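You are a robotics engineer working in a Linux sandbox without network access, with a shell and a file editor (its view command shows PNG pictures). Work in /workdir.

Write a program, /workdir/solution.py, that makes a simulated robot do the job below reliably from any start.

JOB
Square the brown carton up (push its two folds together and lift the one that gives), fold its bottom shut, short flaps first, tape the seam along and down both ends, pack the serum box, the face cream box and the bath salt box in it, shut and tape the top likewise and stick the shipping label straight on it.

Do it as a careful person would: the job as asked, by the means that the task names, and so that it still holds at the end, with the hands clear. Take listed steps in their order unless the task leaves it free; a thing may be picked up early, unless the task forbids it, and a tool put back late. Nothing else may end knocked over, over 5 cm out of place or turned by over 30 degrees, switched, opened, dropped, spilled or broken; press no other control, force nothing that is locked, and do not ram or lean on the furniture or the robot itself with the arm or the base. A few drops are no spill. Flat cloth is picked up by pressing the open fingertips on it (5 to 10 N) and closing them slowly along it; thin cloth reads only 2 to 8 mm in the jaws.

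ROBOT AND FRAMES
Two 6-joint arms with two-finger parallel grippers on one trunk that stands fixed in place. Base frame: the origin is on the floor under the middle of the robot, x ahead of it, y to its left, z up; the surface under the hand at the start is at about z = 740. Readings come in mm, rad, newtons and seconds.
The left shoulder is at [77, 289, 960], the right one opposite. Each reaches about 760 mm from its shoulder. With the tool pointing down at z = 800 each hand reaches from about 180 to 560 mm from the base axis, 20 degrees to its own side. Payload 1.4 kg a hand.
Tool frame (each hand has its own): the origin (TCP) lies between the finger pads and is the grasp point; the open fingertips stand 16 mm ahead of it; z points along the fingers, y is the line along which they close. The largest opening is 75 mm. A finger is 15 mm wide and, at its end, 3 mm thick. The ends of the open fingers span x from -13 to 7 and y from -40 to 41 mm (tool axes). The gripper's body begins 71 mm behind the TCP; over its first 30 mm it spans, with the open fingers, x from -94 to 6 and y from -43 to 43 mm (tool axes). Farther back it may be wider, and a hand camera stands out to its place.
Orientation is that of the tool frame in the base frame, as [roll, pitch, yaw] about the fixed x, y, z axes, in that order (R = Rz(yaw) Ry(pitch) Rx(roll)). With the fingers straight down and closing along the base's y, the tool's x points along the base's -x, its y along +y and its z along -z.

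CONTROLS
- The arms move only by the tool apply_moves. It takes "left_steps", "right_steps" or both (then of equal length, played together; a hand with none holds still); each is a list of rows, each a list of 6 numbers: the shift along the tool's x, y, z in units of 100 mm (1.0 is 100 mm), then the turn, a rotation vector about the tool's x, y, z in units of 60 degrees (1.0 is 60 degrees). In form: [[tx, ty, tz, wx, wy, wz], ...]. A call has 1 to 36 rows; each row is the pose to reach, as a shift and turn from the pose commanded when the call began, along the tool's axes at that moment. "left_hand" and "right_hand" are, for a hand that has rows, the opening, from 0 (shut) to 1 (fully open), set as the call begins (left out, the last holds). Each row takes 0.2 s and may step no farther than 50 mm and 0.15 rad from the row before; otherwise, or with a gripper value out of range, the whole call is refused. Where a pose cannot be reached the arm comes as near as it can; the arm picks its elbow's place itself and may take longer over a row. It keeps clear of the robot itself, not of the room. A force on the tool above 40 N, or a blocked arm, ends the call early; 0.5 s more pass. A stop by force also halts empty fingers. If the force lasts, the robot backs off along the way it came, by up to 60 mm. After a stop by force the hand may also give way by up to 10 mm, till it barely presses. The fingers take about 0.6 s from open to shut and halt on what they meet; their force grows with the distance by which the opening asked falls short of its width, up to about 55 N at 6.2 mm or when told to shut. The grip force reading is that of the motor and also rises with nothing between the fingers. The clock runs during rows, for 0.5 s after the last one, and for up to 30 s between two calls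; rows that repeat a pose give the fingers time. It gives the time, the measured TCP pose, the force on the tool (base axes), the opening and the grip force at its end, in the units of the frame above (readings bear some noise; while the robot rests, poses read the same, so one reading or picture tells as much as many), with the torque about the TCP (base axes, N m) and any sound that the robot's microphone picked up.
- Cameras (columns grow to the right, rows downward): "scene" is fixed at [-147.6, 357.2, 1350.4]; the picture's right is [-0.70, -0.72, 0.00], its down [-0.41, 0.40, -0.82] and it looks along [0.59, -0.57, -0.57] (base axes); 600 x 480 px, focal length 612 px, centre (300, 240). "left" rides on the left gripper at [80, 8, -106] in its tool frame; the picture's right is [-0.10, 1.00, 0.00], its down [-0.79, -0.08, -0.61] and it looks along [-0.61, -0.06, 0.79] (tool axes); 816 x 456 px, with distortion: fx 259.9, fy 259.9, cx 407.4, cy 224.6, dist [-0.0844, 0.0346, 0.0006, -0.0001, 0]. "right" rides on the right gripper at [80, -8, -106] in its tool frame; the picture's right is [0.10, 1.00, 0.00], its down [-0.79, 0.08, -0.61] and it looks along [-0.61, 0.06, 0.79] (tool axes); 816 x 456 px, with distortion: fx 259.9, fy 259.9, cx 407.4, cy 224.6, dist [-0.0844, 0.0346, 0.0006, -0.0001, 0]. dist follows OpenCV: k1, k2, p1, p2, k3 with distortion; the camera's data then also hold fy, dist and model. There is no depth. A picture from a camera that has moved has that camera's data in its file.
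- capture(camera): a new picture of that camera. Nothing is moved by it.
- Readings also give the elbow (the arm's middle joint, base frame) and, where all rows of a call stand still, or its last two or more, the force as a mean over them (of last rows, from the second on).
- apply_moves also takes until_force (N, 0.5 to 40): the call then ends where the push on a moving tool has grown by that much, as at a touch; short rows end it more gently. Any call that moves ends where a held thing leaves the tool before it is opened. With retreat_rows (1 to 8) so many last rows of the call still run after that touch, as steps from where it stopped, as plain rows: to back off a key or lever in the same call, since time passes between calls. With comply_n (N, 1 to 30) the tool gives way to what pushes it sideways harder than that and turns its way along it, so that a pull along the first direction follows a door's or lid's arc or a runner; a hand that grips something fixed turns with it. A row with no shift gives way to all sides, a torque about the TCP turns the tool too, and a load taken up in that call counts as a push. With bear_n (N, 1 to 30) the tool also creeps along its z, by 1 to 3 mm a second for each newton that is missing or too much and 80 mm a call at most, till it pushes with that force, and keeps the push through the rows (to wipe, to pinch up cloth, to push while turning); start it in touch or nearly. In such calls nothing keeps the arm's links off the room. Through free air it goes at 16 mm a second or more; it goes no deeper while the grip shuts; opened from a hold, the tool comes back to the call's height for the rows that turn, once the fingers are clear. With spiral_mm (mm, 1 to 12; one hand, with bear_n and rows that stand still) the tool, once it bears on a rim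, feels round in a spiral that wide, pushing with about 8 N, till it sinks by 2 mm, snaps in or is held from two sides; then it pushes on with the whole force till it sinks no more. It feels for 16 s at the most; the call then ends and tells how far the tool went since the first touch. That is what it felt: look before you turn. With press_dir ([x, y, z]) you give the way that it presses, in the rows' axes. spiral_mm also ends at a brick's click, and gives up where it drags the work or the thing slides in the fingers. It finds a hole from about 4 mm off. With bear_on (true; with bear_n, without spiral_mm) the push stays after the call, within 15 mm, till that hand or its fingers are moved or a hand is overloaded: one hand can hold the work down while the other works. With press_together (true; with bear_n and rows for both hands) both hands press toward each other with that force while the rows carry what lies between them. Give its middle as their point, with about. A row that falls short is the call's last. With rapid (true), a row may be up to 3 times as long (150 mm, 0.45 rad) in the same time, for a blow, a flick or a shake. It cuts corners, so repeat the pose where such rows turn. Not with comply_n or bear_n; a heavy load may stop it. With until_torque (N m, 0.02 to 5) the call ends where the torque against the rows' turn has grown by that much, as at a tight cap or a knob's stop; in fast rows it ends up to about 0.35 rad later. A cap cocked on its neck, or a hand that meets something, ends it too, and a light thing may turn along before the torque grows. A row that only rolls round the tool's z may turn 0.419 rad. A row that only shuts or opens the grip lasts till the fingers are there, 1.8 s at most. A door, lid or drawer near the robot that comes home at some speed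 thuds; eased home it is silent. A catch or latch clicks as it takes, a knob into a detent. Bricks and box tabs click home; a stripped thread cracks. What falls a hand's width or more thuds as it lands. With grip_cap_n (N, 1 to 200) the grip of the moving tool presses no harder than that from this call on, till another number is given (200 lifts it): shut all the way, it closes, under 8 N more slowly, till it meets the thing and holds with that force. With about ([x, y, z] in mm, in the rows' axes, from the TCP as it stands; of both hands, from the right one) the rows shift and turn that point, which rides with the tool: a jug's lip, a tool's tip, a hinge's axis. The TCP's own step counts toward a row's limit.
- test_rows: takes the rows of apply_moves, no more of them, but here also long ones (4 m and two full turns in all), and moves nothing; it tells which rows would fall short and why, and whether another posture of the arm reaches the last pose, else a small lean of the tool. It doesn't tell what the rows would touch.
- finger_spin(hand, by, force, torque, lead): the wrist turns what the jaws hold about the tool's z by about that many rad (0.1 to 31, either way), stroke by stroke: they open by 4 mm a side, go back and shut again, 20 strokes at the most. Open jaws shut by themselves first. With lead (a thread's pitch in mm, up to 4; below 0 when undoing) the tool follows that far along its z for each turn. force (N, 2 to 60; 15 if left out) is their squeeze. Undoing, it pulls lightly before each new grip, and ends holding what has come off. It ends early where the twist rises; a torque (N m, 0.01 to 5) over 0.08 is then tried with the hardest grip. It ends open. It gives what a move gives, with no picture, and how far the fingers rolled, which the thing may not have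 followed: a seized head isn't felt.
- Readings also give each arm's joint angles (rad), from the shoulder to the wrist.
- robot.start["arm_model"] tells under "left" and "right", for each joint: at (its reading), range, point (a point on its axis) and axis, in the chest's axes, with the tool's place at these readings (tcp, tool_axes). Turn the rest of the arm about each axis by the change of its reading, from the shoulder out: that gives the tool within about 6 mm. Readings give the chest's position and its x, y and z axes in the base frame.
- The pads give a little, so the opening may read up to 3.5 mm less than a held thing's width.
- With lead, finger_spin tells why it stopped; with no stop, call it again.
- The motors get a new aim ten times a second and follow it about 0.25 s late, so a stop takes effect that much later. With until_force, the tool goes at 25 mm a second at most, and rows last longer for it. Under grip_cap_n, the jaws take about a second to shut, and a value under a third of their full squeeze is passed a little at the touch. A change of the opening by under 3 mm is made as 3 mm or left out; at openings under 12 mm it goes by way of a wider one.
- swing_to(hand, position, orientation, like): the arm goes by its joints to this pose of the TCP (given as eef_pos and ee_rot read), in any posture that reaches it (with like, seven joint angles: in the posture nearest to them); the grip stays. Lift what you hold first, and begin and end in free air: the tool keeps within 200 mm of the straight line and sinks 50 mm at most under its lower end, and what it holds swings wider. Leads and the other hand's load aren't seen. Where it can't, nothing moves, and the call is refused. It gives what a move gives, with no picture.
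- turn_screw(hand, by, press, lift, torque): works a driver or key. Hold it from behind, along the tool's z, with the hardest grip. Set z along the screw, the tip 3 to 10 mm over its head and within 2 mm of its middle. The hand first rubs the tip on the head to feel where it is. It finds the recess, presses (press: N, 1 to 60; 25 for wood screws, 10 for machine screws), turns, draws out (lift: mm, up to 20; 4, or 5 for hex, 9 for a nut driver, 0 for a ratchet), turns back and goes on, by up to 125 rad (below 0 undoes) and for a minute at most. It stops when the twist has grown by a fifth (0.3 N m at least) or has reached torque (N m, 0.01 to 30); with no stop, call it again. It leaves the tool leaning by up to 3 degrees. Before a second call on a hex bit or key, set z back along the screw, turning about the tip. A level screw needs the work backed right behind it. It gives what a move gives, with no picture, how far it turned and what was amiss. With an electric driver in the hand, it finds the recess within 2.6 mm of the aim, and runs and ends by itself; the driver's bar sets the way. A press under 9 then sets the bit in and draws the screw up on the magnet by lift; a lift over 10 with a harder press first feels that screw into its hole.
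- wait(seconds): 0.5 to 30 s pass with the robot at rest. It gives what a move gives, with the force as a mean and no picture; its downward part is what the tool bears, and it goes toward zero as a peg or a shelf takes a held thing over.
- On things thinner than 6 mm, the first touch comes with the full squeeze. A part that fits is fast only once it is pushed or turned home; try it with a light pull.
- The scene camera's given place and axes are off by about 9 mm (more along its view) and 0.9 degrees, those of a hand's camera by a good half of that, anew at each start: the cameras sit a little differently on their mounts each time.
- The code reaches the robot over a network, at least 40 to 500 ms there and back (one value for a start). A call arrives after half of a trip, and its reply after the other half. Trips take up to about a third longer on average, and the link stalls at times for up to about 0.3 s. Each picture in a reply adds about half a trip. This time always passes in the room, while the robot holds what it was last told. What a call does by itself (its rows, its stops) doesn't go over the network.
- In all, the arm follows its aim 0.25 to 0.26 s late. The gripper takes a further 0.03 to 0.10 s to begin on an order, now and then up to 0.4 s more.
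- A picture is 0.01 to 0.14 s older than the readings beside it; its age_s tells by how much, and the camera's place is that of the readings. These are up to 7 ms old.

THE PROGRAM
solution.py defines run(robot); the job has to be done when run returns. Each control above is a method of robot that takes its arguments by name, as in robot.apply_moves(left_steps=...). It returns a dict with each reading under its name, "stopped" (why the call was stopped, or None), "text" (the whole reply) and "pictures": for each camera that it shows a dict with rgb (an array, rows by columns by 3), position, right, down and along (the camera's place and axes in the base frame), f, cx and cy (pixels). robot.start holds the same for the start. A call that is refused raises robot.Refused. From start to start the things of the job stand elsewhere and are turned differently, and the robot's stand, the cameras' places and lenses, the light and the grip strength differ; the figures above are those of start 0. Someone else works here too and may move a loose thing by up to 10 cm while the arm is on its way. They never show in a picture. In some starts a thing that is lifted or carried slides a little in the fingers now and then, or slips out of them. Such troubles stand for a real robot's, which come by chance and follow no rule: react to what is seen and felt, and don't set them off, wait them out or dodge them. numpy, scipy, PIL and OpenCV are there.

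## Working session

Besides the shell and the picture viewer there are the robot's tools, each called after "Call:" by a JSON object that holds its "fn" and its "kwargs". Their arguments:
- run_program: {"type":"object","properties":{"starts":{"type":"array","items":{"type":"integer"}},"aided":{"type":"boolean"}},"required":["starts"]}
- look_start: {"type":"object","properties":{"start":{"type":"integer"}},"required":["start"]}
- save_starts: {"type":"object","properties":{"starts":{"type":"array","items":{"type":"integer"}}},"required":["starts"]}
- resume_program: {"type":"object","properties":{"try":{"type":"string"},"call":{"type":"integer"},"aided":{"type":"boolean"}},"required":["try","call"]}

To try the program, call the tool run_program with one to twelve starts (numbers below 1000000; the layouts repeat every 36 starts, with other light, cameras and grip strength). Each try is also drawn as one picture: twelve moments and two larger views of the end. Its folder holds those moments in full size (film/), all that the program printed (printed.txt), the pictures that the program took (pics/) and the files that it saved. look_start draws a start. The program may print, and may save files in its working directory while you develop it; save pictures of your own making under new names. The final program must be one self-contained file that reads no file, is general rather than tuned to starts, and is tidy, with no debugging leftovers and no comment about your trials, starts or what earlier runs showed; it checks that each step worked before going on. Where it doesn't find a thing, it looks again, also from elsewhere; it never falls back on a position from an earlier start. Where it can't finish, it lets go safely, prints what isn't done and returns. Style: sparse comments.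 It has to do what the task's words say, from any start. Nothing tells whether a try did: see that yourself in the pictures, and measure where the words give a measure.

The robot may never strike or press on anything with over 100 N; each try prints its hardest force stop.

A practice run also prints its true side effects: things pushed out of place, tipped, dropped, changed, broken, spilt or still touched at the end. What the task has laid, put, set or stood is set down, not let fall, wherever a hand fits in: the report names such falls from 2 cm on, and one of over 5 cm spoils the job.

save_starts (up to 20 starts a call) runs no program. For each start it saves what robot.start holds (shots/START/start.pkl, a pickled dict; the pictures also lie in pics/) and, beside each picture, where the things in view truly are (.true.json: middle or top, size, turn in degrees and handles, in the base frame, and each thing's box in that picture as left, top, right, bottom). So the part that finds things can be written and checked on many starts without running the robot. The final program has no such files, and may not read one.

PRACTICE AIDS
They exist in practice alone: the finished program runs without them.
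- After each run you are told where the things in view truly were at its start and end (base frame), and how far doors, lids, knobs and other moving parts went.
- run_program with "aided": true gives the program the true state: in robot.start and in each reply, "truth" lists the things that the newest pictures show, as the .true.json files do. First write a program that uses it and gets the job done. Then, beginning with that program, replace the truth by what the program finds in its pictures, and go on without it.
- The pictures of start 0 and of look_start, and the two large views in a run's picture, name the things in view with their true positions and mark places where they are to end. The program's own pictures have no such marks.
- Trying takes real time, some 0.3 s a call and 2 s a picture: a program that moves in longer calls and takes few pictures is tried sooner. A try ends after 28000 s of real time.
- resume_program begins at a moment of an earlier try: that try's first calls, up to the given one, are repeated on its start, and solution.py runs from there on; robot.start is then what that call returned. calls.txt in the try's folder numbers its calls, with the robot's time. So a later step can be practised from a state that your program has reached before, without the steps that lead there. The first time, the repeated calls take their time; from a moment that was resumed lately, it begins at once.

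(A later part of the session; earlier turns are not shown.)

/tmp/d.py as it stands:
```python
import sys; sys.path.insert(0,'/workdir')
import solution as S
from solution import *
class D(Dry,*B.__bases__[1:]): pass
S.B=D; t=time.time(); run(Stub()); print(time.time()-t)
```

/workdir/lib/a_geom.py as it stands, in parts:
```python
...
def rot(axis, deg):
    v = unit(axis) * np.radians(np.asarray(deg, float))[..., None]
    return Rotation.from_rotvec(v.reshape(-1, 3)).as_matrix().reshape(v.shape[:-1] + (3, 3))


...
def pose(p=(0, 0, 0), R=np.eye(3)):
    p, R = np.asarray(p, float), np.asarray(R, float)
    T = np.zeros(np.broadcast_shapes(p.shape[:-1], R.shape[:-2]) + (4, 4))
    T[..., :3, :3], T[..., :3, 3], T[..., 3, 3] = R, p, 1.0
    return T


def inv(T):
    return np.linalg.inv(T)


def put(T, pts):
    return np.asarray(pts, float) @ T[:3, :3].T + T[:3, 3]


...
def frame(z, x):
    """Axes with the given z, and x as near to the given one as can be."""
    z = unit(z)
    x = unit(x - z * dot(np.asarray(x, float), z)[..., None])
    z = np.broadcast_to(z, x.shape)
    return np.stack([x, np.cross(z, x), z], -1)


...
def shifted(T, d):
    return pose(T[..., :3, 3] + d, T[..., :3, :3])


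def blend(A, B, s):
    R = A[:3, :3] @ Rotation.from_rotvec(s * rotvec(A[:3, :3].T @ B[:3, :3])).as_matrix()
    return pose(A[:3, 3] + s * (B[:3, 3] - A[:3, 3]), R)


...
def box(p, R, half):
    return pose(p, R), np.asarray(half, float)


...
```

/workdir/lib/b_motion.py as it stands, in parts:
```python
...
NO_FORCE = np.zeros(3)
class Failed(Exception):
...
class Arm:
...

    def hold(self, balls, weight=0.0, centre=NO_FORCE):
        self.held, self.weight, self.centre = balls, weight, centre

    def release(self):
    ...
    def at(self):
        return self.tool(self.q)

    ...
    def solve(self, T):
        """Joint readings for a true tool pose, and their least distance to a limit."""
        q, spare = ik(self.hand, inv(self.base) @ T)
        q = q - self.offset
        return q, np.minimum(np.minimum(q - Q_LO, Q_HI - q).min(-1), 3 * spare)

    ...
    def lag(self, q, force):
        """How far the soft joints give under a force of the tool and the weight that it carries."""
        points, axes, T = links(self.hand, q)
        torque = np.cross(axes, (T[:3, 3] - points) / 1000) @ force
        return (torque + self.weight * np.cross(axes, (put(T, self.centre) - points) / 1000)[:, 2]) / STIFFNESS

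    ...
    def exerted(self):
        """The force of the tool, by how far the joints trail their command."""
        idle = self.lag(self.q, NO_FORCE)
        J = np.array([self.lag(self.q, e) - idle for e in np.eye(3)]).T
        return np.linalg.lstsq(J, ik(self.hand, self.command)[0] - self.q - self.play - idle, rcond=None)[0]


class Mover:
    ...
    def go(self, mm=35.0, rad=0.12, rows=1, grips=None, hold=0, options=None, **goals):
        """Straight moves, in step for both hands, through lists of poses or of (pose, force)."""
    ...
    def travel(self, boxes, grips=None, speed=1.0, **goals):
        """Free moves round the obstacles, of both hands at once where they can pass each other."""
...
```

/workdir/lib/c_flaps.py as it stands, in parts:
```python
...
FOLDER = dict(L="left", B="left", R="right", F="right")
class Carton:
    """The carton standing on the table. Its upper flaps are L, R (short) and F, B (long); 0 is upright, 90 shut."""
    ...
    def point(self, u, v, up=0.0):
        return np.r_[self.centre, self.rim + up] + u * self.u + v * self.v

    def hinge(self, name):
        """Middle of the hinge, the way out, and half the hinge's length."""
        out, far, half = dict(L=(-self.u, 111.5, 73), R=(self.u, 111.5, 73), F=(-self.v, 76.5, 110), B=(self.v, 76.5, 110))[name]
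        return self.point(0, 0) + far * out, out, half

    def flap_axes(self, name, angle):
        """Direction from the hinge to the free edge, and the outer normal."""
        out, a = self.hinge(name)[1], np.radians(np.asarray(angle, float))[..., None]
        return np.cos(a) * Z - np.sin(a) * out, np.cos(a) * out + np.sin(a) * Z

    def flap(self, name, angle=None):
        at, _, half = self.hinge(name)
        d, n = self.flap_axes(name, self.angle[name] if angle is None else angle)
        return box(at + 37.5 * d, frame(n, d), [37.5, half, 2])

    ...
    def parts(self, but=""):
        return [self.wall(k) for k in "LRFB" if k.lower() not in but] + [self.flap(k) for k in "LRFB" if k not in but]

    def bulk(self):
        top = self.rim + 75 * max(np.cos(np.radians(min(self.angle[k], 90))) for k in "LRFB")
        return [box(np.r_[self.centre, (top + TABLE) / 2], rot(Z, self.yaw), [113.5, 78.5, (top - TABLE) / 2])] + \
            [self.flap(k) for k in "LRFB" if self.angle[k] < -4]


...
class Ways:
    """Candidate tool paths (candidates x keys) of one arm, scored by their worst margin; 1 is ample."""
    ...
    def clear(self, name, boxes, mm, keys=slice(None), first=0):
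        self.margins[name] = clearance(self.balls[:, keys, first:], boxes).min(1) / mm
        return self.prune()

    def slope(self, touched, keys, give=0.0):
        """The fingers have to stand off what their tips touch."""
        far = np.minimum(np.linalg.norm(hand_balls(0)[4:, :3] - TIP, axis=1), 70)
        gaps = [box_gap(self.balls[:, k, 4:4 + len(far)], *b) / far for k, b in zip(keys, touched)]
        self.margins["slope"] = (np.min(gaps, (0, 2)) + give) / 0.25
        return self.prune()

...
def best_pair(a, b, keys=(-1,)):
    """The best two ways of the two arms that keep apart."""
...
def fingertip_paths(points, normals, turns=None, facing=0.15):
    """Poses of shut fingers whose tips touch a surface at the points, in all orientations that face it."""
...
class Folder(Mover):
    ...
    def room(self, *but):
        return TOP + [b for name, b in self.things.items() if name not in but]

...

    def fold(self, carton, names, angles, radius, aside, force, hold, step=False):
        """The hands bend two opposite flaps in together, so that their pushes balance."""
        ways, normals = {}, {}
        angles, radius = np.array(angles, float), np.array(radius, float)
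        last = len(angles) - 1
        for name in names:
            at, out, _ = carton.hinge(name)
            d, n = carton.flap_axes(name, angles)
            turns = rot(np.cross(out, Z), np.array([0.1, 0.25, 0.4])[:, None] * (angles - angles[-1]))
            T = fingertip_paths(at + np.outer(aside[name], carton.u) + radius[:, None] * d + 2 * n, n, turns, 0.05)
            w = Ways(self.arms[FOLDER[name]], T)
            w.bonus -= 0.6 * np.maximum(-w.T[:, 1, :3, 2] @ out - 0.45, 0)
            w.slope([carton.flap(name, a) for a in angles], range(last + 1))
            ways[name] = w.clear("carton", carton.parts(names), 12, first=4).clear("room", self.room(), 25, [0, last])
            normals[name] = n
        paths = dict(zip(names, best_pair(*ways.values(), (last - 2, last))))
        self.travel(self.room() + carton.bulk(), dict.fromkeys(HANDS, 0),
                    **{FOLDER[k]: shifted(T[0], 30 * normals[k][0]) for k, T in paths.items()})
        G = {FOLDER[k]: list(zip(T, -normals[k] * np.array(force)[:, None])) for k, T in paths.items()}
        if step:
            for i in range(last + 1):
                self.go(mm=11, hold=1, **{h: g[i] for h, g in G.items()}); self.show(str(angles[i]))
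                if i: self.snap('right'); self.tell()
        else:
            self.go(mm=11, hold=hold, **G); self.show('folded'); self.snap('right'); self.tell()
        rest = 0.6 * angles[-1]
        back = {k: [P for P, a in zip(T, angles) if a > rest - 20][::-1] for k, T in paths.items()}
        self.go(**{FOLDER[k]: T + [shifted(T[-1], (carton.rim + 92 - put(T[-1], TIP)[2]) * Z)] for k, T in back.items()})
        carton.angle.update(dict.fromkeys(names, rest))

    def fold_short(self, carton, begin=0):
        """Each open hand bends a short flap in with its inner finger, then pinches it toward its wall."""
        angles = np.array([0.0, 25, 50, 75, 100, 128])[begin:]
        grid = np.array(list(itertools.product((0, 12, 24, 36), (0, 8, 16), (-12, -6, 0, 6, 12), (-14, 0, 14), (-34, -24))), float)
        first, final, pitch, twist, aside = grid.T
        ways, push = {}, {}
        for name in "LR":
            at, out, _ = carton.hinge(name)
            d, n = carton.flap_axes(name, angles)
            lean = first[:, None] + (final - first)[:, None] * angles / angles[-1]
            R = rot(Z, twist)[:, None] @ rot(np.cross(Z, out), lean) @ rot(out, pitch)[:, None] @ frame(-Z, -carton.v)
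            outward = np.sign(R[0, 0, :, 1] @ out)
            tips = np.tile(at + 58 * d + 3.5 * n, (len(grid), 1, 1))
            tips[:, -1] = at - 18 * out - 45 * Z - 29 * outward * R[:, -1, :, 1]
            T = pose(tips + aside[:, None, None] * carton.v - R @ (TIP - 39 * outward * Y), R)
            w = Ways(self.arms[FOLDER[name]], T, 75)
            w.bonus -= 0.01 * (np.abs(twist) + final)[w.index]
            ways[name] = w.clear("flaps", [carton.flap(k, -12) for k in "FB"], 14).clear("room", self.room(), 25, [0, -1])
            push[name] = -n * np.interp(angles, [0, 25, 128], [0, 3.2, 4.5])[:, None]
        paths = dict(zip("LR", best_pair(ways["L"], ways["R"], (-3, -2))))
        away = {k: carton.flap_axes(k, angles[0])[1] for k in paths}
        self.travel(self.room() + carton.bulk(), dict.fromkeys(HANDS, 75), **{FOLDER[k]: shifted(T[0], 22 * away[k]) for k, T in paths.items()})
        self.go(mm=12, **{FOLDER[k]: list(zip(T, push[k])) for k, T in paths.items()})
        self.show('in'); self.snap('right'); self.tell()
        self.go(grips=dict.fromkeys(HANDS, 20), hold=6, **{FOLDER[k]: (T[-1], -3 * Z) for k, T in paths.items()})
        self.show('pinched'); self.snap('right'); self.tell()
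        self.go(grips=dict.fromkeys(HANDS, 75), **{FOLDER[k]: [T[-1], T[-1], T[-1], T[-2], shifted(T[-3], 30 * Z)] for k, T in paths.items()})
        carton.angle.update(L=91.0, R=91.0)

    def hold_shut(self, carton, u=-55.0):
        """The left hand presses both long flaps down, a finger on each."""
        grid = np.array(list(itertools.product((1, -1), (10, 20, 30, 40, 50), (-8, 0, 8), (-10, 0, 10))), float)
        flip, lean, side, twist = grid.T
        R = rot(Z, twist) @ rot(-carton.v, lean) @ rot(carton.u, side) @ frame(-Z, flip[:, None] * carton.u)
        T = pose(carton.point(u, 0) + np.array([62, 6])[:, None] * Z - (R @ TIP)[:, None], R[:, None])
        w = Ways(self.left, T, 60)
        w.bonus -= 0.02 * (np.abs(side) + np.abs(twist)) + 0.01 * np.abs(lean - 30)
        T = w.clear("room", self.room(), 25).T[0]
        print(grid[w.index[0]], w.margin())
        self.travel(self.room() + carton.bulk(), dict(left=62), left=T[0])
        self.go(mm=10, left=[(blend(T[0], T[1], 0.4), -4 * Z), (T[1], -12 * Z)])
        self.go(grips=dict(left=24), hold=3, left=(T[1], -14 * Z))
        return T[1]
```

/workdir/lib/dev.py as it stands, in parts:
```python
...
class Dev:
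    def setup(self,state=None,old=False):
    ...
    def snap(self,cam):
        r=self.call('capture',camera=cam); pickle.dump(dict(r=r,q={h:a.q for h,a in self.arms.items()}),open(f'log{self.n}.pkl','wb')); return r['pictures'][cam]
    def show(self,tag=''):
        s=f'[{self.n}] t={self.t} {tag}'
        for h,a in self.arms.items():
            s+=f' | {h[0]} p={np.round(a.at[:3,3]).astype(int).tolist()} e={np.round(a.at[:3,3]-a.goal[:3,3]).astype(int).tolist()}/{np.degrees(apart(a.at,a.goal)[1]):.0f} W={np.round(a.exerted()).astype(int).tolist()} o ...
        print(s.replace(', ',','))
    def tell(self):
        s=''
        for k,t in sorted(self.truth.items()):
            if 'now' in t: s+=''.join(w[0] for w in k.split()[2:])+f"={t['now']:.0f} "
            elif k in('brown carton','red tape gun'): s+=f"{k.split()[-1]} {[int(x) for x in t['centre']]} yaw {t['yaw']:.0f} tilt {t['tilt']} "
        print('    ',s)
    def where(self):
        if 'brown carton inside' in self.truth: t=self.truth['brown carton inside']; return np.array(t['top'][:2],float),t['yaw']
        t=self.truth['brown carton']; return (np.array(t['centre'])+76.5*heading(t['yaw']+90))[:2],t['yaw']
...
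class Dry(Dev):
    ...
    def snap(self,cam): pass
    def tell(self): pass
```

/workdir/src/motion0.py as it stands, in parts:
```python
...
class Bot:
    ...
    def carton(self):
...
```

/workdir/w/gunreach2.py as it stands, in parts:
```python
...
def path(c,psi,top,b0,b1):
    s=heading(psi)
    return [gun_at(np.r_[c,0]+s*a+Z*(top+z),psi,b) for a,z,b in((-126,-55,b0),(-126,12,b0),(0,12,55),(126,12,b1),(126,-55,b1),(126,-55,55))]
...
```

View /workdir/w/a.png

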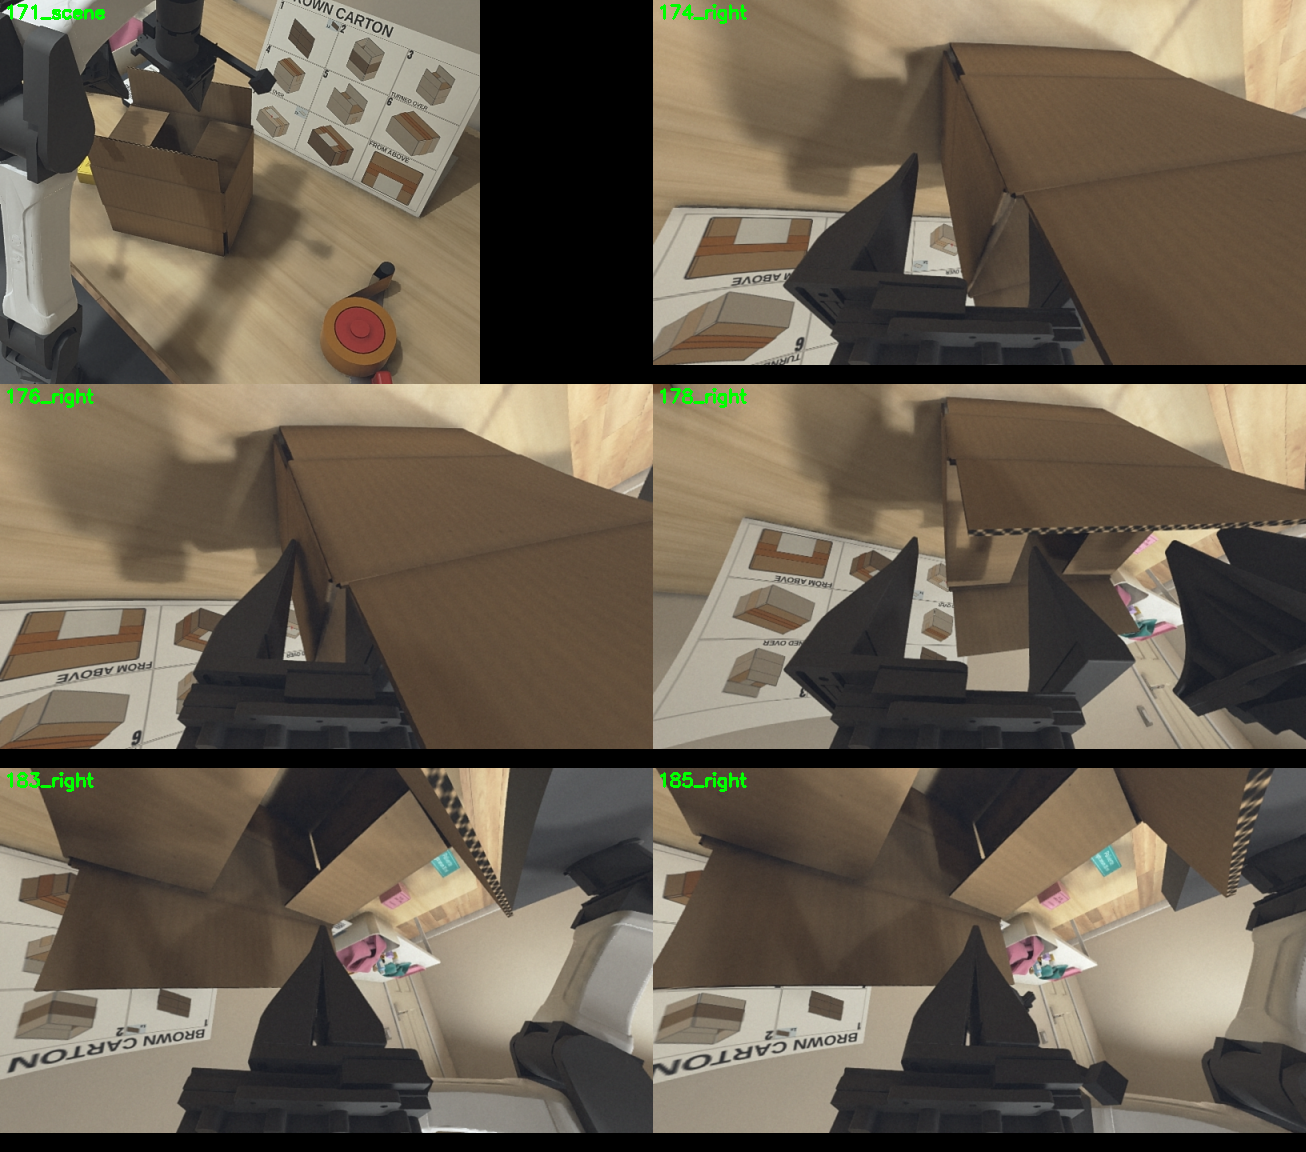

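View /workdir/runs/050_start19/film.png

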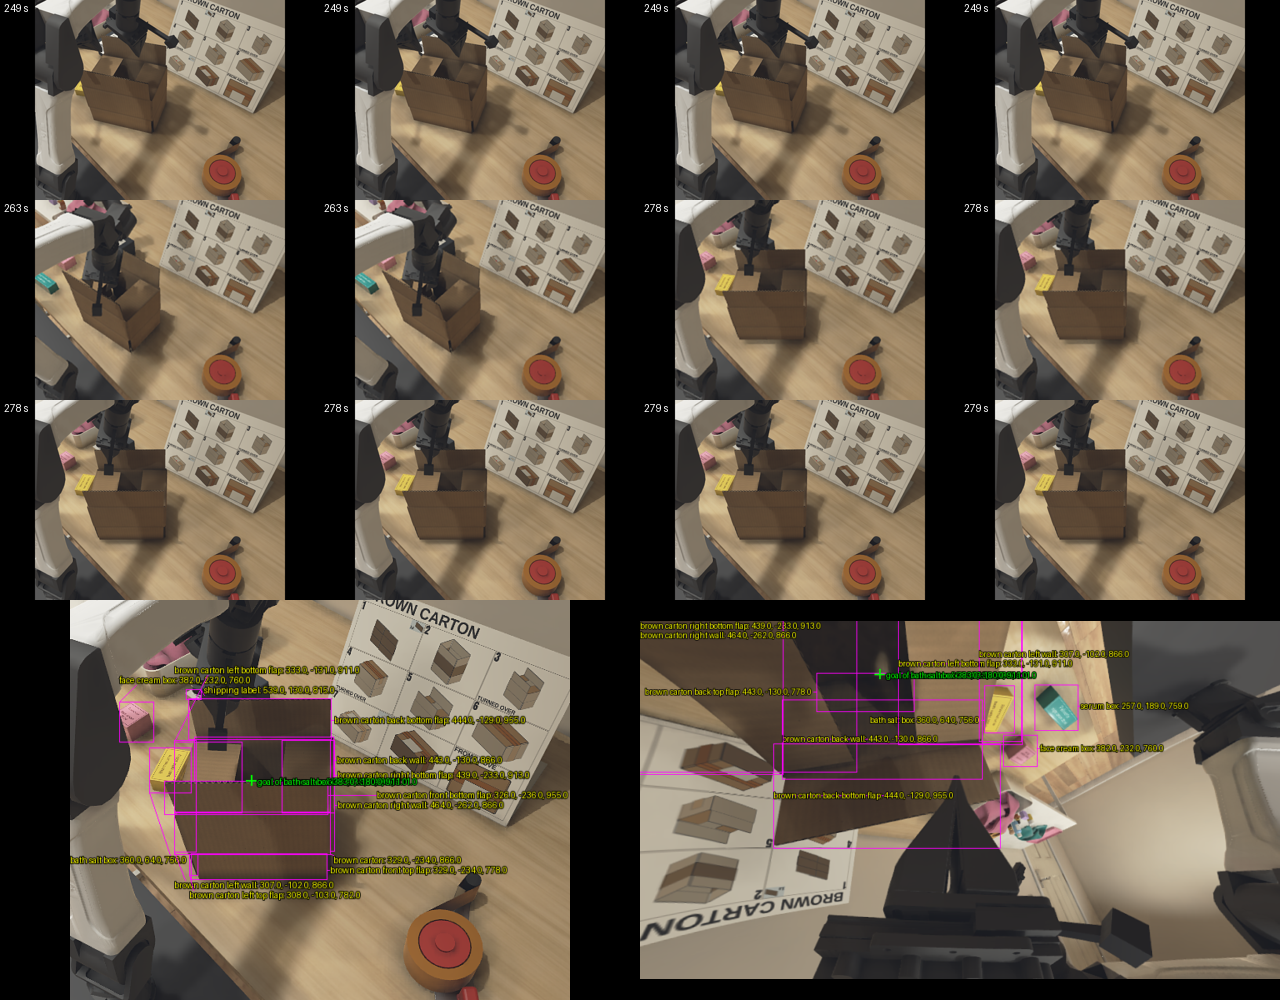

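```bash
cd /workdir; python - <<'E'
import sys; sys.path.insert(0,'lib')
from dev import *
from c_flaps import *
for n in (125,127):
    L=pickle.load(open(f'runs/050_start19/log{n}.pkl','rb')); r=L['r']
    print({k:v for k,v in r.items() if 'grip' in k or 'open' in k})
    d=pickle.load(open(f'runs/050_start19/state{n}.pkl','rb'))
    c=Carton([408,-134],-61,916); F=np.c_[c.u,c.v,Z]
    for h,a in d['arms'].items():
        print(h,(F.T@a.at[:3,:3]).round(2).tolist(),(F.T@(a.at[:3,3]-c.point(0,0))).round())
E
```

```text
{}
left [[0.04, -0.97, 0.22], [-0.98, 0.0, 0.2], [-0.2, -0.23, -0.95]] [-120.  -39.  -38.]
right [[-0.05, -0.97, -0.26], [-0.98, 0.0, 0.18], [-0.17, 0.26, -0.95]] [115. -44. -39.]
{}
left [[0.05, -0.96, 0.27], [-0.98, 0.0, 0.21], [-0.2, -0.28, -0.94]] [-108.  -37.  -35.]
right [[-0.06, -0.95, -0.3], [-0.98, 0.0, 0.19], [-0.18, 0.31, -0.93]] [105. -42. -38.]
```

```bash
cd /workdir; python - <<'E'
s=open('lib/c_flaps.py').read()
s=s.replace("128])[begin:]","128])")
s=s.replace("self.go(grips=dict.fromkeys(HANDS, 20), hold=6,","self.go(grips=dict.fromkeys(HANDS, 20), hold=6, options=dict(grip_cap_n=200),")
s=s.replace("[T[-1], T[-1], T[-1], T[-2], shifted(T[-3], 30 * Z)]","[T[-1], T[-1], T[-1], T[-2], shifted(T[1], 40 * Z)]")
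s=s.replace("def fold_short(self, carton, begin=0)","def fold_short(self, carton)")
open('lib/c_flaps.py','w').write(s)
E
cat > solution.py <<'E'
import sys; sys.path.insert(0,'/workdir/lib')
from dev import *
from c_flaps import *
class B(Dev,Folder): pass
def run(robot):
    b=B(robot).setup('050_start19/state129')
    c=Carton(*b.where(),916); c.angle.update(R=91,L=94,F=-3,B=-3)
    b.go(options=dict(grip_cap_n=200),**{h:shifted(a.goal,60*Z) for h,a in b.arms.items()}); b.show()
    b.fold(c,'BF',[-3,12,25,45,68,92],[56,56,56,58,56,50],dict(B=[-25,-25,-25,-30,-50,-65],F=[-25,-25,-25,-20,0,15]),[0,5,6,6,6,7],3,True); b.snap('right'); b.tell()
    c.centre,c.yaw=b.where()
    b.go(right=shifted(b.right.goal,[-40,-120,0]))
    b.hold_shut(c); b.show(); b.snap('scene'); b.tell()
E
python /tmp/d.py
```

```text
[130] t=1.3  | l p=[329,-67,1030] e=[0,0,0]/0 W=[0,0,0] o=74.5 | r p=[423,-238,1034] e=[0,0,0]/0 W=[0,0,0] o=74.5
   pair gap 56.0 [{'reach': 1.4, 'trunk': 6.4, 'slope': 1.4, 'carton': 1.5, 'room': 4.5}, {'reach': 2.1, 'trunk': 4.2, 'slope': 1.3, 'carton': 1.9, 'room': 7.1}]
[132] t=5.3 -3.0 | l p=[473,-54,982] e=[0,0,0]/0 W=[0,0,0] o=74.5 | r p=[318,-160,986] e=[0,0,0]/0 W=[0,0,0] o=74.5
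[133] t=6.8 12.0 | l p=[459,-62,983] e=[0,0,0]/0 W=[-4,-2,-1] o=74.5 | r p=[332,-152,987] e=[0,0,0]/0 W=[4,2,-1] o=74.5
[134] t=8.3 25.0 | l p=[447,-69,981] e=[0,0,0]/0 W=[-5,-3,-3] o=74.5 | r p=[344,-146,984] e=[0,0,0]/0 W=[5,3,-3] o=74.5
[135] t=10.0 45.0 | l p=[426,-75,974] e=[0,0,0]/0 W=[-4,-2,-4] o=74.5 | r p=[364,-140,975] e=[0,0,0]/0 W=[4,2,-4] o=74.5
[136] t=11.7 68.0 | l p=[403,-65,955] e=[0,0,0]/0 W=[-2,-1,-6] o=74.5 | r p=[386,-150,955] e=[0,0,0]/0 W=[2,1,-6] o=74.5
[137] t=13.4 92.0 | l p=[394,-53,931] e=[0,0,0]/0 W=[0,0,-7] o=74.5 | r p=[393,-163,933] e=[0,0,0]/0 W=[0,0,-7] o=74.5Traceback (most recent call last):
  File "/tmp/d.py", line 5, in <module>
    S.B=D; t=time.time(); run(Stub()); print(time.time()-t)
                          ~~~^^^^^^^^
  File "/workdir/solution.py", line 12, in run
    b.hold_shut(c); b.show(); b.snap('scene'); b.tell()
    ~~~~~~~~~~~^^^
  File "/workdir/lib/c_flaps.py", line 213, in hold_shut
    w.bonus -= 0.02 * (np.abs(side) + np.abs(twist)) + 0.01 * np.abs(lean - 30)
ValueError: operands could not be broadcast together with shapes (29,) (90,) (29,) 
```

Call:
{"fn": "resume_program", "kwargs": {"try": "050_start19", "call": 129, "aided": true}}

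```text
start 19: the program crashed; ended at 282 s after 16 calls; force stops 0; side effects: none; picture: runs/051_start19/film.png
truly, at the start (base frame, mm): brown carton middle [385.0, -148.0, 742.0], turned -75.0 degrees; serum box middle [257.0, 189.0, 759.0], turned 96.0 degrees; brown carton inside top [342.0, -159.0, 818.0], turned -75.0 degrees; face cream box middle [382.0, 232.0, 760.0], turned -85.0 degrees; bath salt box middle [360.0, 64.0, 756.0], turned 33.0 degrees; shipping label middle [539.0, 130.0, 815.0], turned -88.0 degrees; brown carton left bottom flap middle [294.0, -136.0, 748.0], turned to 0.0 degrees (shut 90.0, open 0.0); brown carton front bottom flap middle [299.0, -171.0, 742.0], turned to 0.0 degrees (shut 90.0, open 0.0); brown carton left wall middle [375.0, -114.0, 748.0], turned to 2.0 degrees (shut 90.0, open 0.0); brown carton left top flap middle [457.0, -91.0, 748.0], turned to 0.0 degrees (shut 90.0, open 0.0); brown carton back bottom flap middle [339.0, -316.0, 751.0], turned to 0.0 degrees (shut 90.0, open 0.0); brown carton front top flap middle [470.0, -124.0, 742.0], turned to 0.0 degrees (shut 90.0, open 0.0); brown carton back wall middle [424.0, -292.0, 751.0], turned to 178.0 degrees (shut 90.0, open 0.0); brown carton right bottom flap middle [352.0, -348.0, 744.0], turned to -0.0 degrees (shut 90.0, open 0.0); brown carton back top flap middle [510.0, -269.0, 751.0], turned to 0.0 degrees (shut 90.0, open 0.0); red tape gun middle [435.0, -466.0, 769.0], turned 4.0 degrees
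truly, at the end (base frame, mm): brown carton middle [392.0, -167.0, 866.0], turned -35.0 degrees; serum box middle [257.0, 189.0, 759.0], turned 96.0 degrees; brown carton inside top [436.0, -105.0, 911.0], turned -35.0 degrees; face cream box middle [382.0, 232.0, 760.0], turned -85.0 degrees; bath salt box middle [360.0, 64.0, 756.0], turned 33.0 degrees; shipping label middle [539.0, 130.0, 815.0], turned -88.0 degrees; brown carton back bottom flap middle [469.0, -69.0, 943.0], turned to 47.2 degrees (shut 90.0, open 0.0); brown carton front bottom flap middle [398.0, -158.0, 954.0], turned to 17.6 degrees (shut 90.0, open 0.0); brown carton left bottom flap middle [378.0, -65.0, 911.0], turned to 93.7 degrees (shut 90.0, open 0.0); brown carton right bottom flap middle [500.0, -148.0, 913.0], turned to 90.9 degrees (shut 90.0, open 0.0); brown carton back wall middle [486.0, -46.0, 866.0], turned to 92.6 degrees (shut 90.0, open 0.0); brown carton left wall middle [347.0, -42.0, 866.0], turned to 87.4 degrees (shut 90.0, open 0.0); brown carton right wall middle [530.0, -171.0, 866.0], turned to 87.4 degrees (shut 90.0, open 0.0); brown carton left top flap middle [348.0, -42.0, 782.0], turned to 1.2 degrees (shut 90.0, open 0.0); brown carton front top flap middle [391.0, -168.0, 778.0], turned to -0.7 degrees (shut 90.0, open 0.0); brown carton right top flap middle [530.0, -171.0, 782.0], turned to -0.0 degrees (shut 90.0, open 0.0)
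truly, parts that move: brown carton left bottom flap turns from 90 (shut) to 0 (open) degrees: 0 at the start, 0 to 160.9 on the way, 93.7 at the end; brown carton front bottom flap turns from 90 (shut) to 0 (open) degrees: 0 at the start, -3.4 to 37.1 on the way, 17.6 at the end; brown carton left wall turns from 90 (shut) to 0 (open) degrees: 2 at the start, 2 to 89.9 on the way, 87.4 at the end; brown carton left top flap turns from 90 (shut) to 0 (open) degrees: 0 at the start, 0 to 1.2 on the way, 1.2 at the end; brown carton back bottom flap turns from 90 (shut) to 0 (open) degrees: 0 at the start, -2.8 to 90.4 on the way, 47.2 at the end; brown carton front top flap turns from 90 (shut) to 0 (open) degrees: 0 at the start, -2.6 to 0.2 on the way, -0.7 at the end; brown carton back wall turns from 90 (shut) to 0 (open) degrees: 178 at the start, 90.1 to 178 on the way, 92.6 at the end; brown carton right bottom flap turns from 90 (shut) to 0 (open) degrees: -0 at the start, -0 to 149.4 on the way, 90.9 at the end
[130] t=261.7  | l p=[326,-67,1030] e=[-2,0,0]/0 W=[0,0,0] o=74.5 | r p=[424,-238,1033] e=[0,0,-1]/0 W=[0,0,0] o=74.5
   pair gap 56.0 [{'reach': 1.4, 'trunk': 6.4, 'slope': 1.4, 'carton': 1.5, 'room': 4.5}, {'reach': 2.1, 'trunk': 4.2, 'slope': 1.3, 'carton': 1.9, 'room': 7.1}]
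[132] t=266.6 -3.0 | l p=[475,-53,981] e=[2,1,-1]/0 W=[0,0,0] o=0.0 | r p=[319,-161,985] e=[1,-1,-1]/1 W=[0,0,0] o=0.0
[133] t=268.1 12.0 | l p=[456,-62,983] e=[-3,0,0]/1 W=[-4,-2,-1] o=0.0 | r p=[335,-154,985] e=[3,-1,-2]/1 W=[3,2,0] o=0.0
     carton [346, -168, 867] yaw -59 tilt 90 bbf=16 bw=93 fbf=13 ftf=0 lbf=94 lw=87 rbf=91 rtf=-0 rw=87 
[135] t=270.0 25.0 | l p=[449,-67,979] e=[2,2,-2]/1 W=[-5,-3,-2] o=0.0 | r p=[343,-147,982] e=[0,-1,-2]/1 W=[4,3,-2] o=0.0
     carton [346, -168, 866] yaw -59 tilt 90 bbf=22 bw=93 fbf=21 ftf=0 lbf=94 lw=87 rbf=91 rtf=-0 rw=87 
[137] t=272.1 45.0 | l p=[439,-73,976] e=[13,2,2]/2 W=[-5,-2,-4] o=0.0 | r p=[348,-147,970] e=[-16,-8,-5]/5 W=[6,3,-3] o=0.0
     carton [346, -168, 866] yaw -59 tilt 90 bbf=34 bw=93 fbf=30 ftf=-0 lbf=94 lw=87 rbf=91 rtf=-0 rw=87 
[139] t=274.3 68.0 | l p=[416,-62,952] e=[13,3,-2]/3 W=[-5,0,-4] o=0.0 | r p=[361,-160,952] e=[-24,-10,-3]/6 W=[5,3,-6] o=0.0
     carton [360, -163, 866] yaw -53 tilt 90 bbf=68 bw=92 fbf=34 ftf=-1 lbf=94 lw=88 rbf=91 rtf=-0 rw=88 
[141] t=276.6 92.0 | l p=[409,-52,931] e=[15,1,0]/4 W=[-3,1,-5] o=0.0 | r p=[369,-170,936] e=[-25,-6,3]/6 W=[3,2,-9] o=0.0
     carton [369, -158, 866] yaw -49 tilt 90 bbf=90 bw=90 fbf=37 ftf=-3 lbf=94 lw=90 rbf=91 rtf=-0 rw=90 
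     carton [392, -167, 866] yaw -35 tilt 90 bbf=47 bw=93 fbf=18 ftf=-1 lbf=94 lw=87 rbf=91 rtf=-0 rw=87 
Traceback (most recent call last):
  File "solution.py", line 12, in run
    b.hold_shut(c); b.show(); b.snap('scene'); b.tell()
    ~~~~~~~~~~~^^^
  File "/workdir/lib/c_flaps.py", line 213, in hold_shut
    w.bonus -= 0.02 * (np.abs(side) + np.abs(twist)) + 0.01 * np.abs(lean - 30)
ValueError: operands could not be broadcast together with shapes (29,) (90,) (29,)
```

```bash
cd /workdir
python - <<'E'
s=open('lib/c_flaps.py').read()
a=s.index("    def fold(self"); b=s.index("    def fold_short")
s=s[:a]+'''    def bend(self, carton, paths, angles, force, step, mm=14.0):
        """Bends two opposite flaps along paths, in steps that take up what the soft arms lag."""
        now, force = dict.fromkeys(paths, angles[0]), dict.fromkeys(paths, force)
        normal = lambda k, angle: carton.flap_axes(k, angle)[1]
        for _ in range(12):
            least = min(now.values())
            if least > angles[-1] - 6:
                return
            target = min(least + step(least), angles[-1])
            at = np.interp(target, angles, np.arange(len(angles)) - 1e-6)
            aims = {k: blend(T[int(at)], T[int(at) + 1], at % 1) for k, T in paths.items()}
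            self.go(mm=mm, **{FOLDER[k]: (T, -force[k] * normal(k, (target + now[k]) / 2)) for k, T in aims.items()})
            for k, T in aims.items():
                arm = self.arms[FOLDER[k]]
                now[k] = target - np.degrees((put(arm.at, TIP) - put(T, TIP)) @ normal(k, target) / 60)
                force[k] = np.clip(-arm.exerted() @ normal(k, now[k]) + 0.5, 3, 11)
            self.show(f'{target:.0f} '+str({k:(round(now[k]),round(float(force[k]),1)) for k in now})); self.snap('right'); self.tell()
        raise Failed("the flaps do not bend")

    def fold_long(self, carton):
        """Both hands crease the long flaps together, so that their pushes balance."""
        angles = np.array([-3.0, 15, 30, 45, 65, 88])
        aside = dict(B=[-25, -25, -25, -28, -45, -60], F=[-25, -25, -25, -22, -5, 10])
        ways = {}
        for name in "BF":
            at, out, _ = carton.hinge(name)
            d, n = carton.flap_axes(name, angles)
            turns = rot(np.cross(out, Z), np.array([0.1, 0.25, 0.4])[:, None] * (angles - angles[-1]))
            w = Ways(self.arms[FOLDER[name]], fingertip_paths(at + np.outer(aside[name], carton.u) + 61 * d + 2 * n, n, turns, 0.05))
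            w.bonus -= 0.6 * np.maximum(-w.T[:, 1, :3, 2] @ out - 0.45, 0)
            w.slope([carton.flap(name, a) for a in angles], range(len(angles)))
            ways[name] = w.clear("carton", carton.parts("BF"), 12, first=4).clear("room", self.room(), 25, [0, -1])
        paths = dict(zip("BF", best_pair(ways["B"], ways["F"], (-3, -1))))
        self.travel(self.room() + carton.bulk(), dict.fromkeys(HANDS, 0),
                    **{FOLDER[k]: shifted(T[0], 30 * carton.hinge(k)[1]) for k, T in paths.items()})
        self.go(mm=14, **{FOLDER[k]: T[0] for k, T in paths.items()})
        self.bend(carton, paths, angles, 4.5, lambda a: 16 + max(a - 35, 0) / 2)
        self.go(**{FOLDER[k]: [T[4], T[3], shifted(T[2], 35 * Z)] for k, T in paths.items()})
        carton.angle.update(F=45.0, B=45.0)

'''+s[b:]
s=s.replace("w.bonus -= 0.02 * (np.abs(side) + np.abs(twist)) + 0.01 * np.abs(lean - 30)","w.bonus -= (0.02 * (np.abs(side) + np.abs(twist)) + 0.01 * np.abs(lean - 30))[w.index]")
s=s.replace("dict(left=62)","dict(left=72)")
open('lib/c_flaps.py','w').write(s)
E
cat > solution.py <<'E'
import sys; sys.path.insert(0,'/workdir/lib')
from dev import *
from c_flaps import *
class B(Dev,Folder): pass
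def run(robot):
    b=B(robot).setup('051_start19/state130')
    c=Carton(*b.where(),916); c.angle.update(R=91,L=94,F=-3,B=-3)
    b.fold_long(c); b.snap('right'); b.tell()
    c.centre,c.yaw=b.where()
    b.go(right=shifted(b.right.goal,[-20,-140,0]))
    b.hold_shut(c); b.show(); b.snap('scene'); b.tell()
E
python /tmp/d.py
```

```text
   pair gap 52.0 [{'reach': 2.7, 'trunk': 6.8, 'slope': 1.6, 'carton': 1.6, 'room': 4.2}, {'reach': 2.1, 'trunk': 5.1, 'slope': 2.1, 'carton': 2.3, 'room': 7.2}]
[133] t=267.0 13 {'B': (13,5.0),'F': (13,5.0)} | l p=[457,-62,987] e=[0,0,0]/0 W=[-4,-2,0] o=74.5 | r p=[334,-151,991] e=[0,0,0]/0 W=[4,2,0] o=74.5
[134] t=268.3 29 {'B': (29,5.4),'F': (29,5.4)} | l p=[442,-70,983] e=[0,0,0]/0 W=[-4,-2,-2] o=74.5 | r p=[349,-142,987] e=[0,0,0]/0 W=[4,2,-2] o=74.5
[135] t=269.6 45 {'B': (45,5.9),'F': (45,5.9)} | l p=[427,-76,974] e=[0,0,0]/0 W=[-4,-2,-3] o=74.5 | r p=[365,-137,977] e=[0,0,0]/0 W=[4,2,-3] o=74.5
[136] t=271.1 66 {'B': (66,6.3),'F': (66,6.3)} | l p=[405,-68,956] e=[0,0,0]/0 W=[-3,-2,-5] o=74.5 | r p=[387,-144,958] e=[0,0,0]/0 W=[3,2,-5] o=74.5
[137] t=272.6 88 {'B': (88,6.6),'F': (88,6.6)} | l p=[391,-59,933] e=[0,0,0]/0 W=[-1,-1,-6] o=74.5 | r p=[400,-153,937] e=[0,0,0]/0 W=[1,1,-6] o=74.5
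[-1. 30.  0.  0.] 2.235474290600349
[142] t=283.3  | l p=[377,-77,936] e=[0,0,0]/0 W=[0,0,-14] o=74.5 | r p=[330,-281,1021] e=[0,0,0]/0 W=[0,0,0] o=74.5
0.7829833030700684
```

Call:
{"fn": "resume_program", "kwargs": {"try": "051_start19", "call": 130, "aided": true}}

```text
start 19: the program ran to its end; ended at 289 s after 21 calls; force stops 0; side effects: carton back bottom is still touched; carton front bottom is still touched; picture: runs/052_start19/film.png
truly, at the start (base frame, mm): brown carton middle [385.0, -148.0, 742.0], turned -75.0 degrees; serum box middle [257.0, 189.0, 759.0], turned 96.0 degrees; brown carton inside top [342.0, -159.0, 818.0], turned -75.0 degrees; face cream box middle [382.0, 232.0, 760.0], turned -85.0 degrees; bath salt box middle [360.0, 64.0, 756.0], turned 33.0 degrees; shipping label middle [539.0, 130.0, 815.0], turned -88.0 degrees; brown carton left bottom flap middle [294.0, -136.0, 748.0], turned to 0.0 degrees (shut 90.0, open 0.0); brown carton front bottom flap middle [299.0, -171.0, 742.0], turned to 0.0 degrees (shut 90.0, open 0.0); brown carton left wall middle [375.0, -114.0, 748.0], turned to 2.0 degrees (shut 90.0, open 0.0); brown carton left top flap middle [457.0, -91.0, 748.0], turned to 0.0 degrees (shut 90.0, open 0.0); brown carton back bottom flap middle [339.0, -316.0, 751.0], turned to 0.0 degrees (shut 90.0, open 0.0); brown carton front top flap middle [470.0, -124.0, 742.0], turned to 0.0 degrees (shut 90.0, open 0.0); brown carton back wall middle [424.0, -292.0, 751.0], turned to 178.0 degrees (shut 90.0, open 0.0); brown carton right bottom flap middle [352.0, -348.0, 744.0], turned to -0.0 degrees (shut 90.0, open 0.0); brown carton back top flap middle [510.0, -269.0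, 751.0], turned to 0.0 degrees (shut 90.0, open 0.0); red tape gun middle [435.0, -466.0, 769.0], turned 4.0 degrees
truly, at the end (base frame, mm): brown carton middle [350.0, -167.0, 866.0], turned -61.0 degrees; serum box middle [257.0, 189.0, 759.0], turned 96.0 degrees; brown carton inside top [418.0, -130.0, 911.0], turned -61.0 degrees; face cream box middle [382.0, 232.0, 760.0], turned -85.0 degrees; bath salt box middle [360.0, 64.0, 756.0], turned 33.0 degrees; shipping label middle [539.0, 130.0, 815.0], turned -88.0 degrees; brown carton left bottom flap middle [382.0, -69.0, 911.0], turned to 93.7 degrees (shut 90.0, open 0.0); brown carton front bottom flap middle [384.0, -149.0, 917.0], turned to 90.4 degrees (shut 90.0, open 0.0); brown carton left wall middle [365.0, -35.0, 866.0], turned to 87.4 degrees (shut 90.0, open 0.0); brown carton back bottom flap middle [455.0, -117.0, 917.0], turned to 90.3 degrees (shut 90.0, open 0.0); brown carton back wall middle [488.0, -98.0, 866.0], turned to 92.6 degrees (shut 90.0, open 0.0); brown carton right bottom flap middle [456.0, -196.0, 913.0], turned to 90.9 degrees (shut 90.0, open 0.0); brown carton left top flap middle [366.0, -36.0, 781.0], turned to 1.2 degrees (shut 90.0, open 0.0); brown carton front top flap middle [350.0, -167.0, 778.0], turned to -0.5 degrees (shut 90.0, open 0.0); brown carton right wall middle [473.0, -231.0, 866.0], turned to 87.4 degrees (shut 90.0, open 0.0); brown carton right top flap middle [473.0, -231.0, 782.0], turned to -0.0 degrees (shut 90.0, open 0.0)
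truly, parts that move: brown carton left bottom flap turns from 90 (shut) to 0 (open) degrees: 0 at the start, 0 to 93.7 on the way, 93.7 at the end; brown carton front bottom flap turns from 90 (shut) to 0 (open) degrees: 0 at the start, -3.4 to 90.4 on the way, 90.4 at the end; brown carton left wall turns from 90 (shut) to 0 (open) degrees: 2 at the start, 2 to 92.4 on the way, 87.4 at the end; brown carton left top flap turns from 90 (shut) to 0 (open) degrees: 0 at the start, 0 to 1.2 on the way, 1.2 at the end; brown carton back bottom flap turns from 90 (shut) to 0 (open) degrees: 0 at the start, -2.8 to 90.3 on the way, 90.3 at the end; brown carton front top flap turns from 90 (shut) to 0 (open) degrees: 0 at the start, -0.5 to 0.7 on the way, -0.5 at the end; brown carton back wall turns from 90 (shut) to 0 (open) degrees: 178 at the start, 87.6 to 178 on the way, 92.6 at the end; brown carton right bottom flap turns from 90 (shut) to 0 (open) degrees: -0 at the start, -0 to 91.1 on the way, 90.9 at the end
   pair gap 52.0 [{'reach': 2.7, 'trunk': 6.8, 'slope': 1.6, 'carton': 1.6, 'room': 4.2}, {'reach': 2.1, 'trunk': 5.1, 'slope': 2.1, 'carton': 2.3, 'room': 7.2}]
[133] t=267.4 13 {'B': (16,4.8),'F': (14,4.1)} | l p=[453,-63,992] e=[-4,-1,5]/1 W=[-3,-2,-1] o=0.0 | r p=[335,-151,990] e=[1,0,-1]/0 W=[3,2,0] o=0.0
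     carton [344, -166, 867] yaw -60 tilt 90 bbf=16 bw=92 fbf=12 ftf=0 lbf=94 ltf=1 lw=88 rbf=91 rtf=-0 rw=88 
[135] t=269.4 30 {'B': (24,6.6),'F': (23,6.9)} | l p=[447,-69,985] e=[6,2,2]/2 W=[-5,-2,-2] o=0.0 | r p=[345,-145,988] e=[-6,-4,2]/1 W=[4,3,-4] o=0.0
     carton [344, -166, 866] yaw -60 tilt 90 bbf=24 bw=92 fbf=20 ftf=0 lbf=94 ltf=1 lw=88 rbf=91 rtf=-0 rw=88 
[137] t=270.9 39 {'B': (39,7.0),'F': (37,8.1)} | l p=[431,-75,980] e=[-1,-2,2]/1 W=[-5,-2,-4] o=0.0 | r p=[357,-140,981] e=[-3,-1,0]/1 W=[5,3,-4] o=0.0
     carton [344, -166, 866] yaw -60 tilt 90 bbf=40 bw=92 fbf=34 ftf=0 lbf=94 ltf=1 lw=88 rbf=91 rtf=-0 rw=88 
[139] t=272.6 54 {'B': (61,5.1),'F': (55,7.0)} | l p=[413,-78,962] e=[-4,-6,-5]/0 W=[-5,1,-3] o=0.0 | r p=[371,-135,967] e=[-3,5,-2]/1 W=[5,2,-4] o=0.0
     carton [343, -167, 866] yaw -60 tilt 90 bbf=61 bw=92 fbf=53 ftf=0 lbf=94 ltf=1 lw=88 rbf=91 rtf=-0 rw=88 
[141] t=274.6 81 {'B': (84,4.2),'F': (81,5.8)} | l p=[392,-65,938] e=[-4,-3,-2]/0 W=[-2,2,-4] o=0.0 | r p=[384,-135,943] e=[-12,15,0]/4 W=[4,-2,-5] o=0.0
     carton [346, -170, 866] yaw -61 tilt 90 bbf=84 bw=88 fbf=79 ftf=0 lbf=94 ltf=1 lw=92 rbf=91 rtf=-0 rw=92 
[143] t=276.3 88 {'B': (87,4.0),'F': (87,5.9)} | l p=[391,-63,934] e=[0,-4,1]/1 W=[-1,2,-4] o=0.0 | r p=[387,-141,938] e=[-13,13,1]/4 W=[2,-3,-5] o=0.0
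     carton [346, -170, 866] yaw -61 tilt 90 bbf=87 bw=88 fbf=86 ftf=0 lbf=94 ltf=1 lw=92 rbf=91 rtf=-0 rw=92 
     carton [346, -171, 866] yaw -61 tilt 90 bbf=46 bw=93 fbf=45 ftf=1 lbf=94 ltf=1 lw=87 rbf=91 rtf=-0 rw=87 
[-1. 30.  0.  0.] 2.161488210601971
[150] t=288.2  | l p=[377,-77,932] e=[-6,2,-4]/1 W=[0,0,-14] o=24.5 | r p=[328,-282,1021] e=[-3,0,0]/0 W=[0,0,0] o=0.0
     carton [350, -167, 866] yaw -61 tilt 90 bbf=90 bw=93 fbf=90 ftf=-0 lbf=94 ltf=1 lw=87 rbf=91 rtf=-0 rw=87
```

```bash
cd /workdir
python - <<'E'
s=open('lib/b_motion.py').read()
s=s.replace('''    def hold(self, balls, weight=0.0, centre=NO_FORCE):
        self.held, self.weight, self.centre = balls, weight, centre
''','''    lever = NO_FORCE

    def hold(self, balls, weight=0.0, centre=NO_FORCE, lever=NO_FORCE):
        self.held, self.weight, self.centre, self.lever = balls, weight, centre, lever
''')
s=s.replace("torque = np.cross(axes, (T[:3, 3] - points) / 1000) @ force","torque = np.cross(axes, (put(T, self.lever) - points) / 1000) @ force")
open('lib/b_motion.py','w').write(s)
E
cat > lib/d_tape.py <<'E'
from c_flaps import *


# ---------------------------------------------------------------- the tape gun

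ROLLER, ROLLER_RADIUS = np.array([141.5, -50.5, 29.0]), 12.0
GUN_BALLS = np.array([[141.5, -50.5, 29, 24], [118, -26, 29, 26], [36.5, 9, 29, 56], [-45, -17, 29, 21], [-90, -17, 29, 21], [-138, -17, 29, 21]])


def gun_grasp(flipped, along=-55.0, tilt=15.0):
    R = rot(Y, -tilt) @ frame(-Z, -X)
    return pose([along, -17, 22], R @ rot(Z, 180 * flipped))


def gun_at(roller, way, pitch):
    """The gun's pose with its handle raised by pitch degrees from the way that it travels."""
    b = np.radians(np.asarray(pitch, float))[..., None]
    R = frame(np.cross(Z, way), -np.cos(b) * way - np.sin(b) * Z)
    return pose(roller - R @ ROLLER, R)


class Taper(Folder):
    def take_gun(self, gun, grasp):
        T = gun @ grasp
        self.travel(self.room() + self.extra, dict(right=62), right=shifted(T, -75 * T[:3, 2]))
        self.go(mm=25, right=T)
        self.go(grips=dict(right=0), hold=3, options=dict(grip_cap_n=200))
        self.grasp = grasp
        D = inv(grasp)
        self.right.hold(np.c_[put(D, GUN_BALLS[:, :3]), GUN_BALLS[:, 3]], 5.0, put(D, [10, 0, 25]), put(D, ROLLER))
        self.go(mm=25, right=shifted(T, 90 * Z))
E
cat > solution.py <<'E'
import sys; sys.path.insert(0,'/workdir/lib')
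from dev import *
from d_tape import *
class B(Dev,Taper): pass
def run(robot):
    b=B(robot).setup('052_start19/state151')
    c=Carton(*b.where(),916); c.angle.update(R=91,L=94,F=90,B=90)
    b.extra=c.bulk()
    b.things=dict(sheet=box([780,-244,873],rot(Z,-82),[200,90,135]))
    b.take_gun(pose([402,-561,740],rot(Z,45)),gun_grasp(1)); b.show('gun')
    P=lambda u,up,beta: gun_at(c.point(u,0,up),-c.u,beta)@b.grasp
    for a in [(160,-50,85),(125.5,-50,85),(125.5,0,85),(110,15,85),(0,15,85)]: print(a,b.right.solve(P(*a))[1].round(2))
    b.travel(b.room()+c.bulk(),right=P(160,-50,85)); b.show('near'); b.snap('scene'); b.snap('right'); b.tell()
    b.go(mm=10,hold=3,right=[P(128,-50,85),(P(125.5,-50,85),-5*c.u)]); b.show('touch'); b.snap('scene'); b.snap('right'); b.tell()
    b.go(mm=8,right=[(P(125.5,-5,85),-5*c.u)]); b.show('up'); b.snap('scene'); b.snap('right'); b.tell()
E
python /tmp/d.py
```

```text
[155] t=11.2 gun | l p=[383,-79,936] e=[0,0,0]/0 W=[0,0,-14] o=24.5 | r p=[375,-612,852] e=[0,0,0]/0 W=[0,0,0] o=0.0
(160, -50, 85) 0.94
(125.5, -50, 85) 0.87
(125.5, 0, 85) 1.05
(110, 15, 85) 1.09
(0, 15, 85) 0.99
[156] t=16.7 near | l p=[383,-79,936] e=[0,0,0]/0 W=[0,0,-14] o=24.5 | r p=[510,-281,1065] e=[0,0,0]/0 W=[0,0,0] o=0.0
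[157] t=19.4 touch | l p=[383,-79,936] e=[0,0,0]/0 W=[0,0,-14] o=24.5 | r p=[493,-251,1065] e=[0,0,0]/0 W=[-2,4,0] o=0.0
[158] t=21.5 up | l p=[383,-79,936] e=[0,0,0]/0 W=[0,0,-14] o=24.5 | r p=[493,-251,1110] e=[0,0,0]/0 W=[-2,4,0] o=0.0
0.2342827320098877
```

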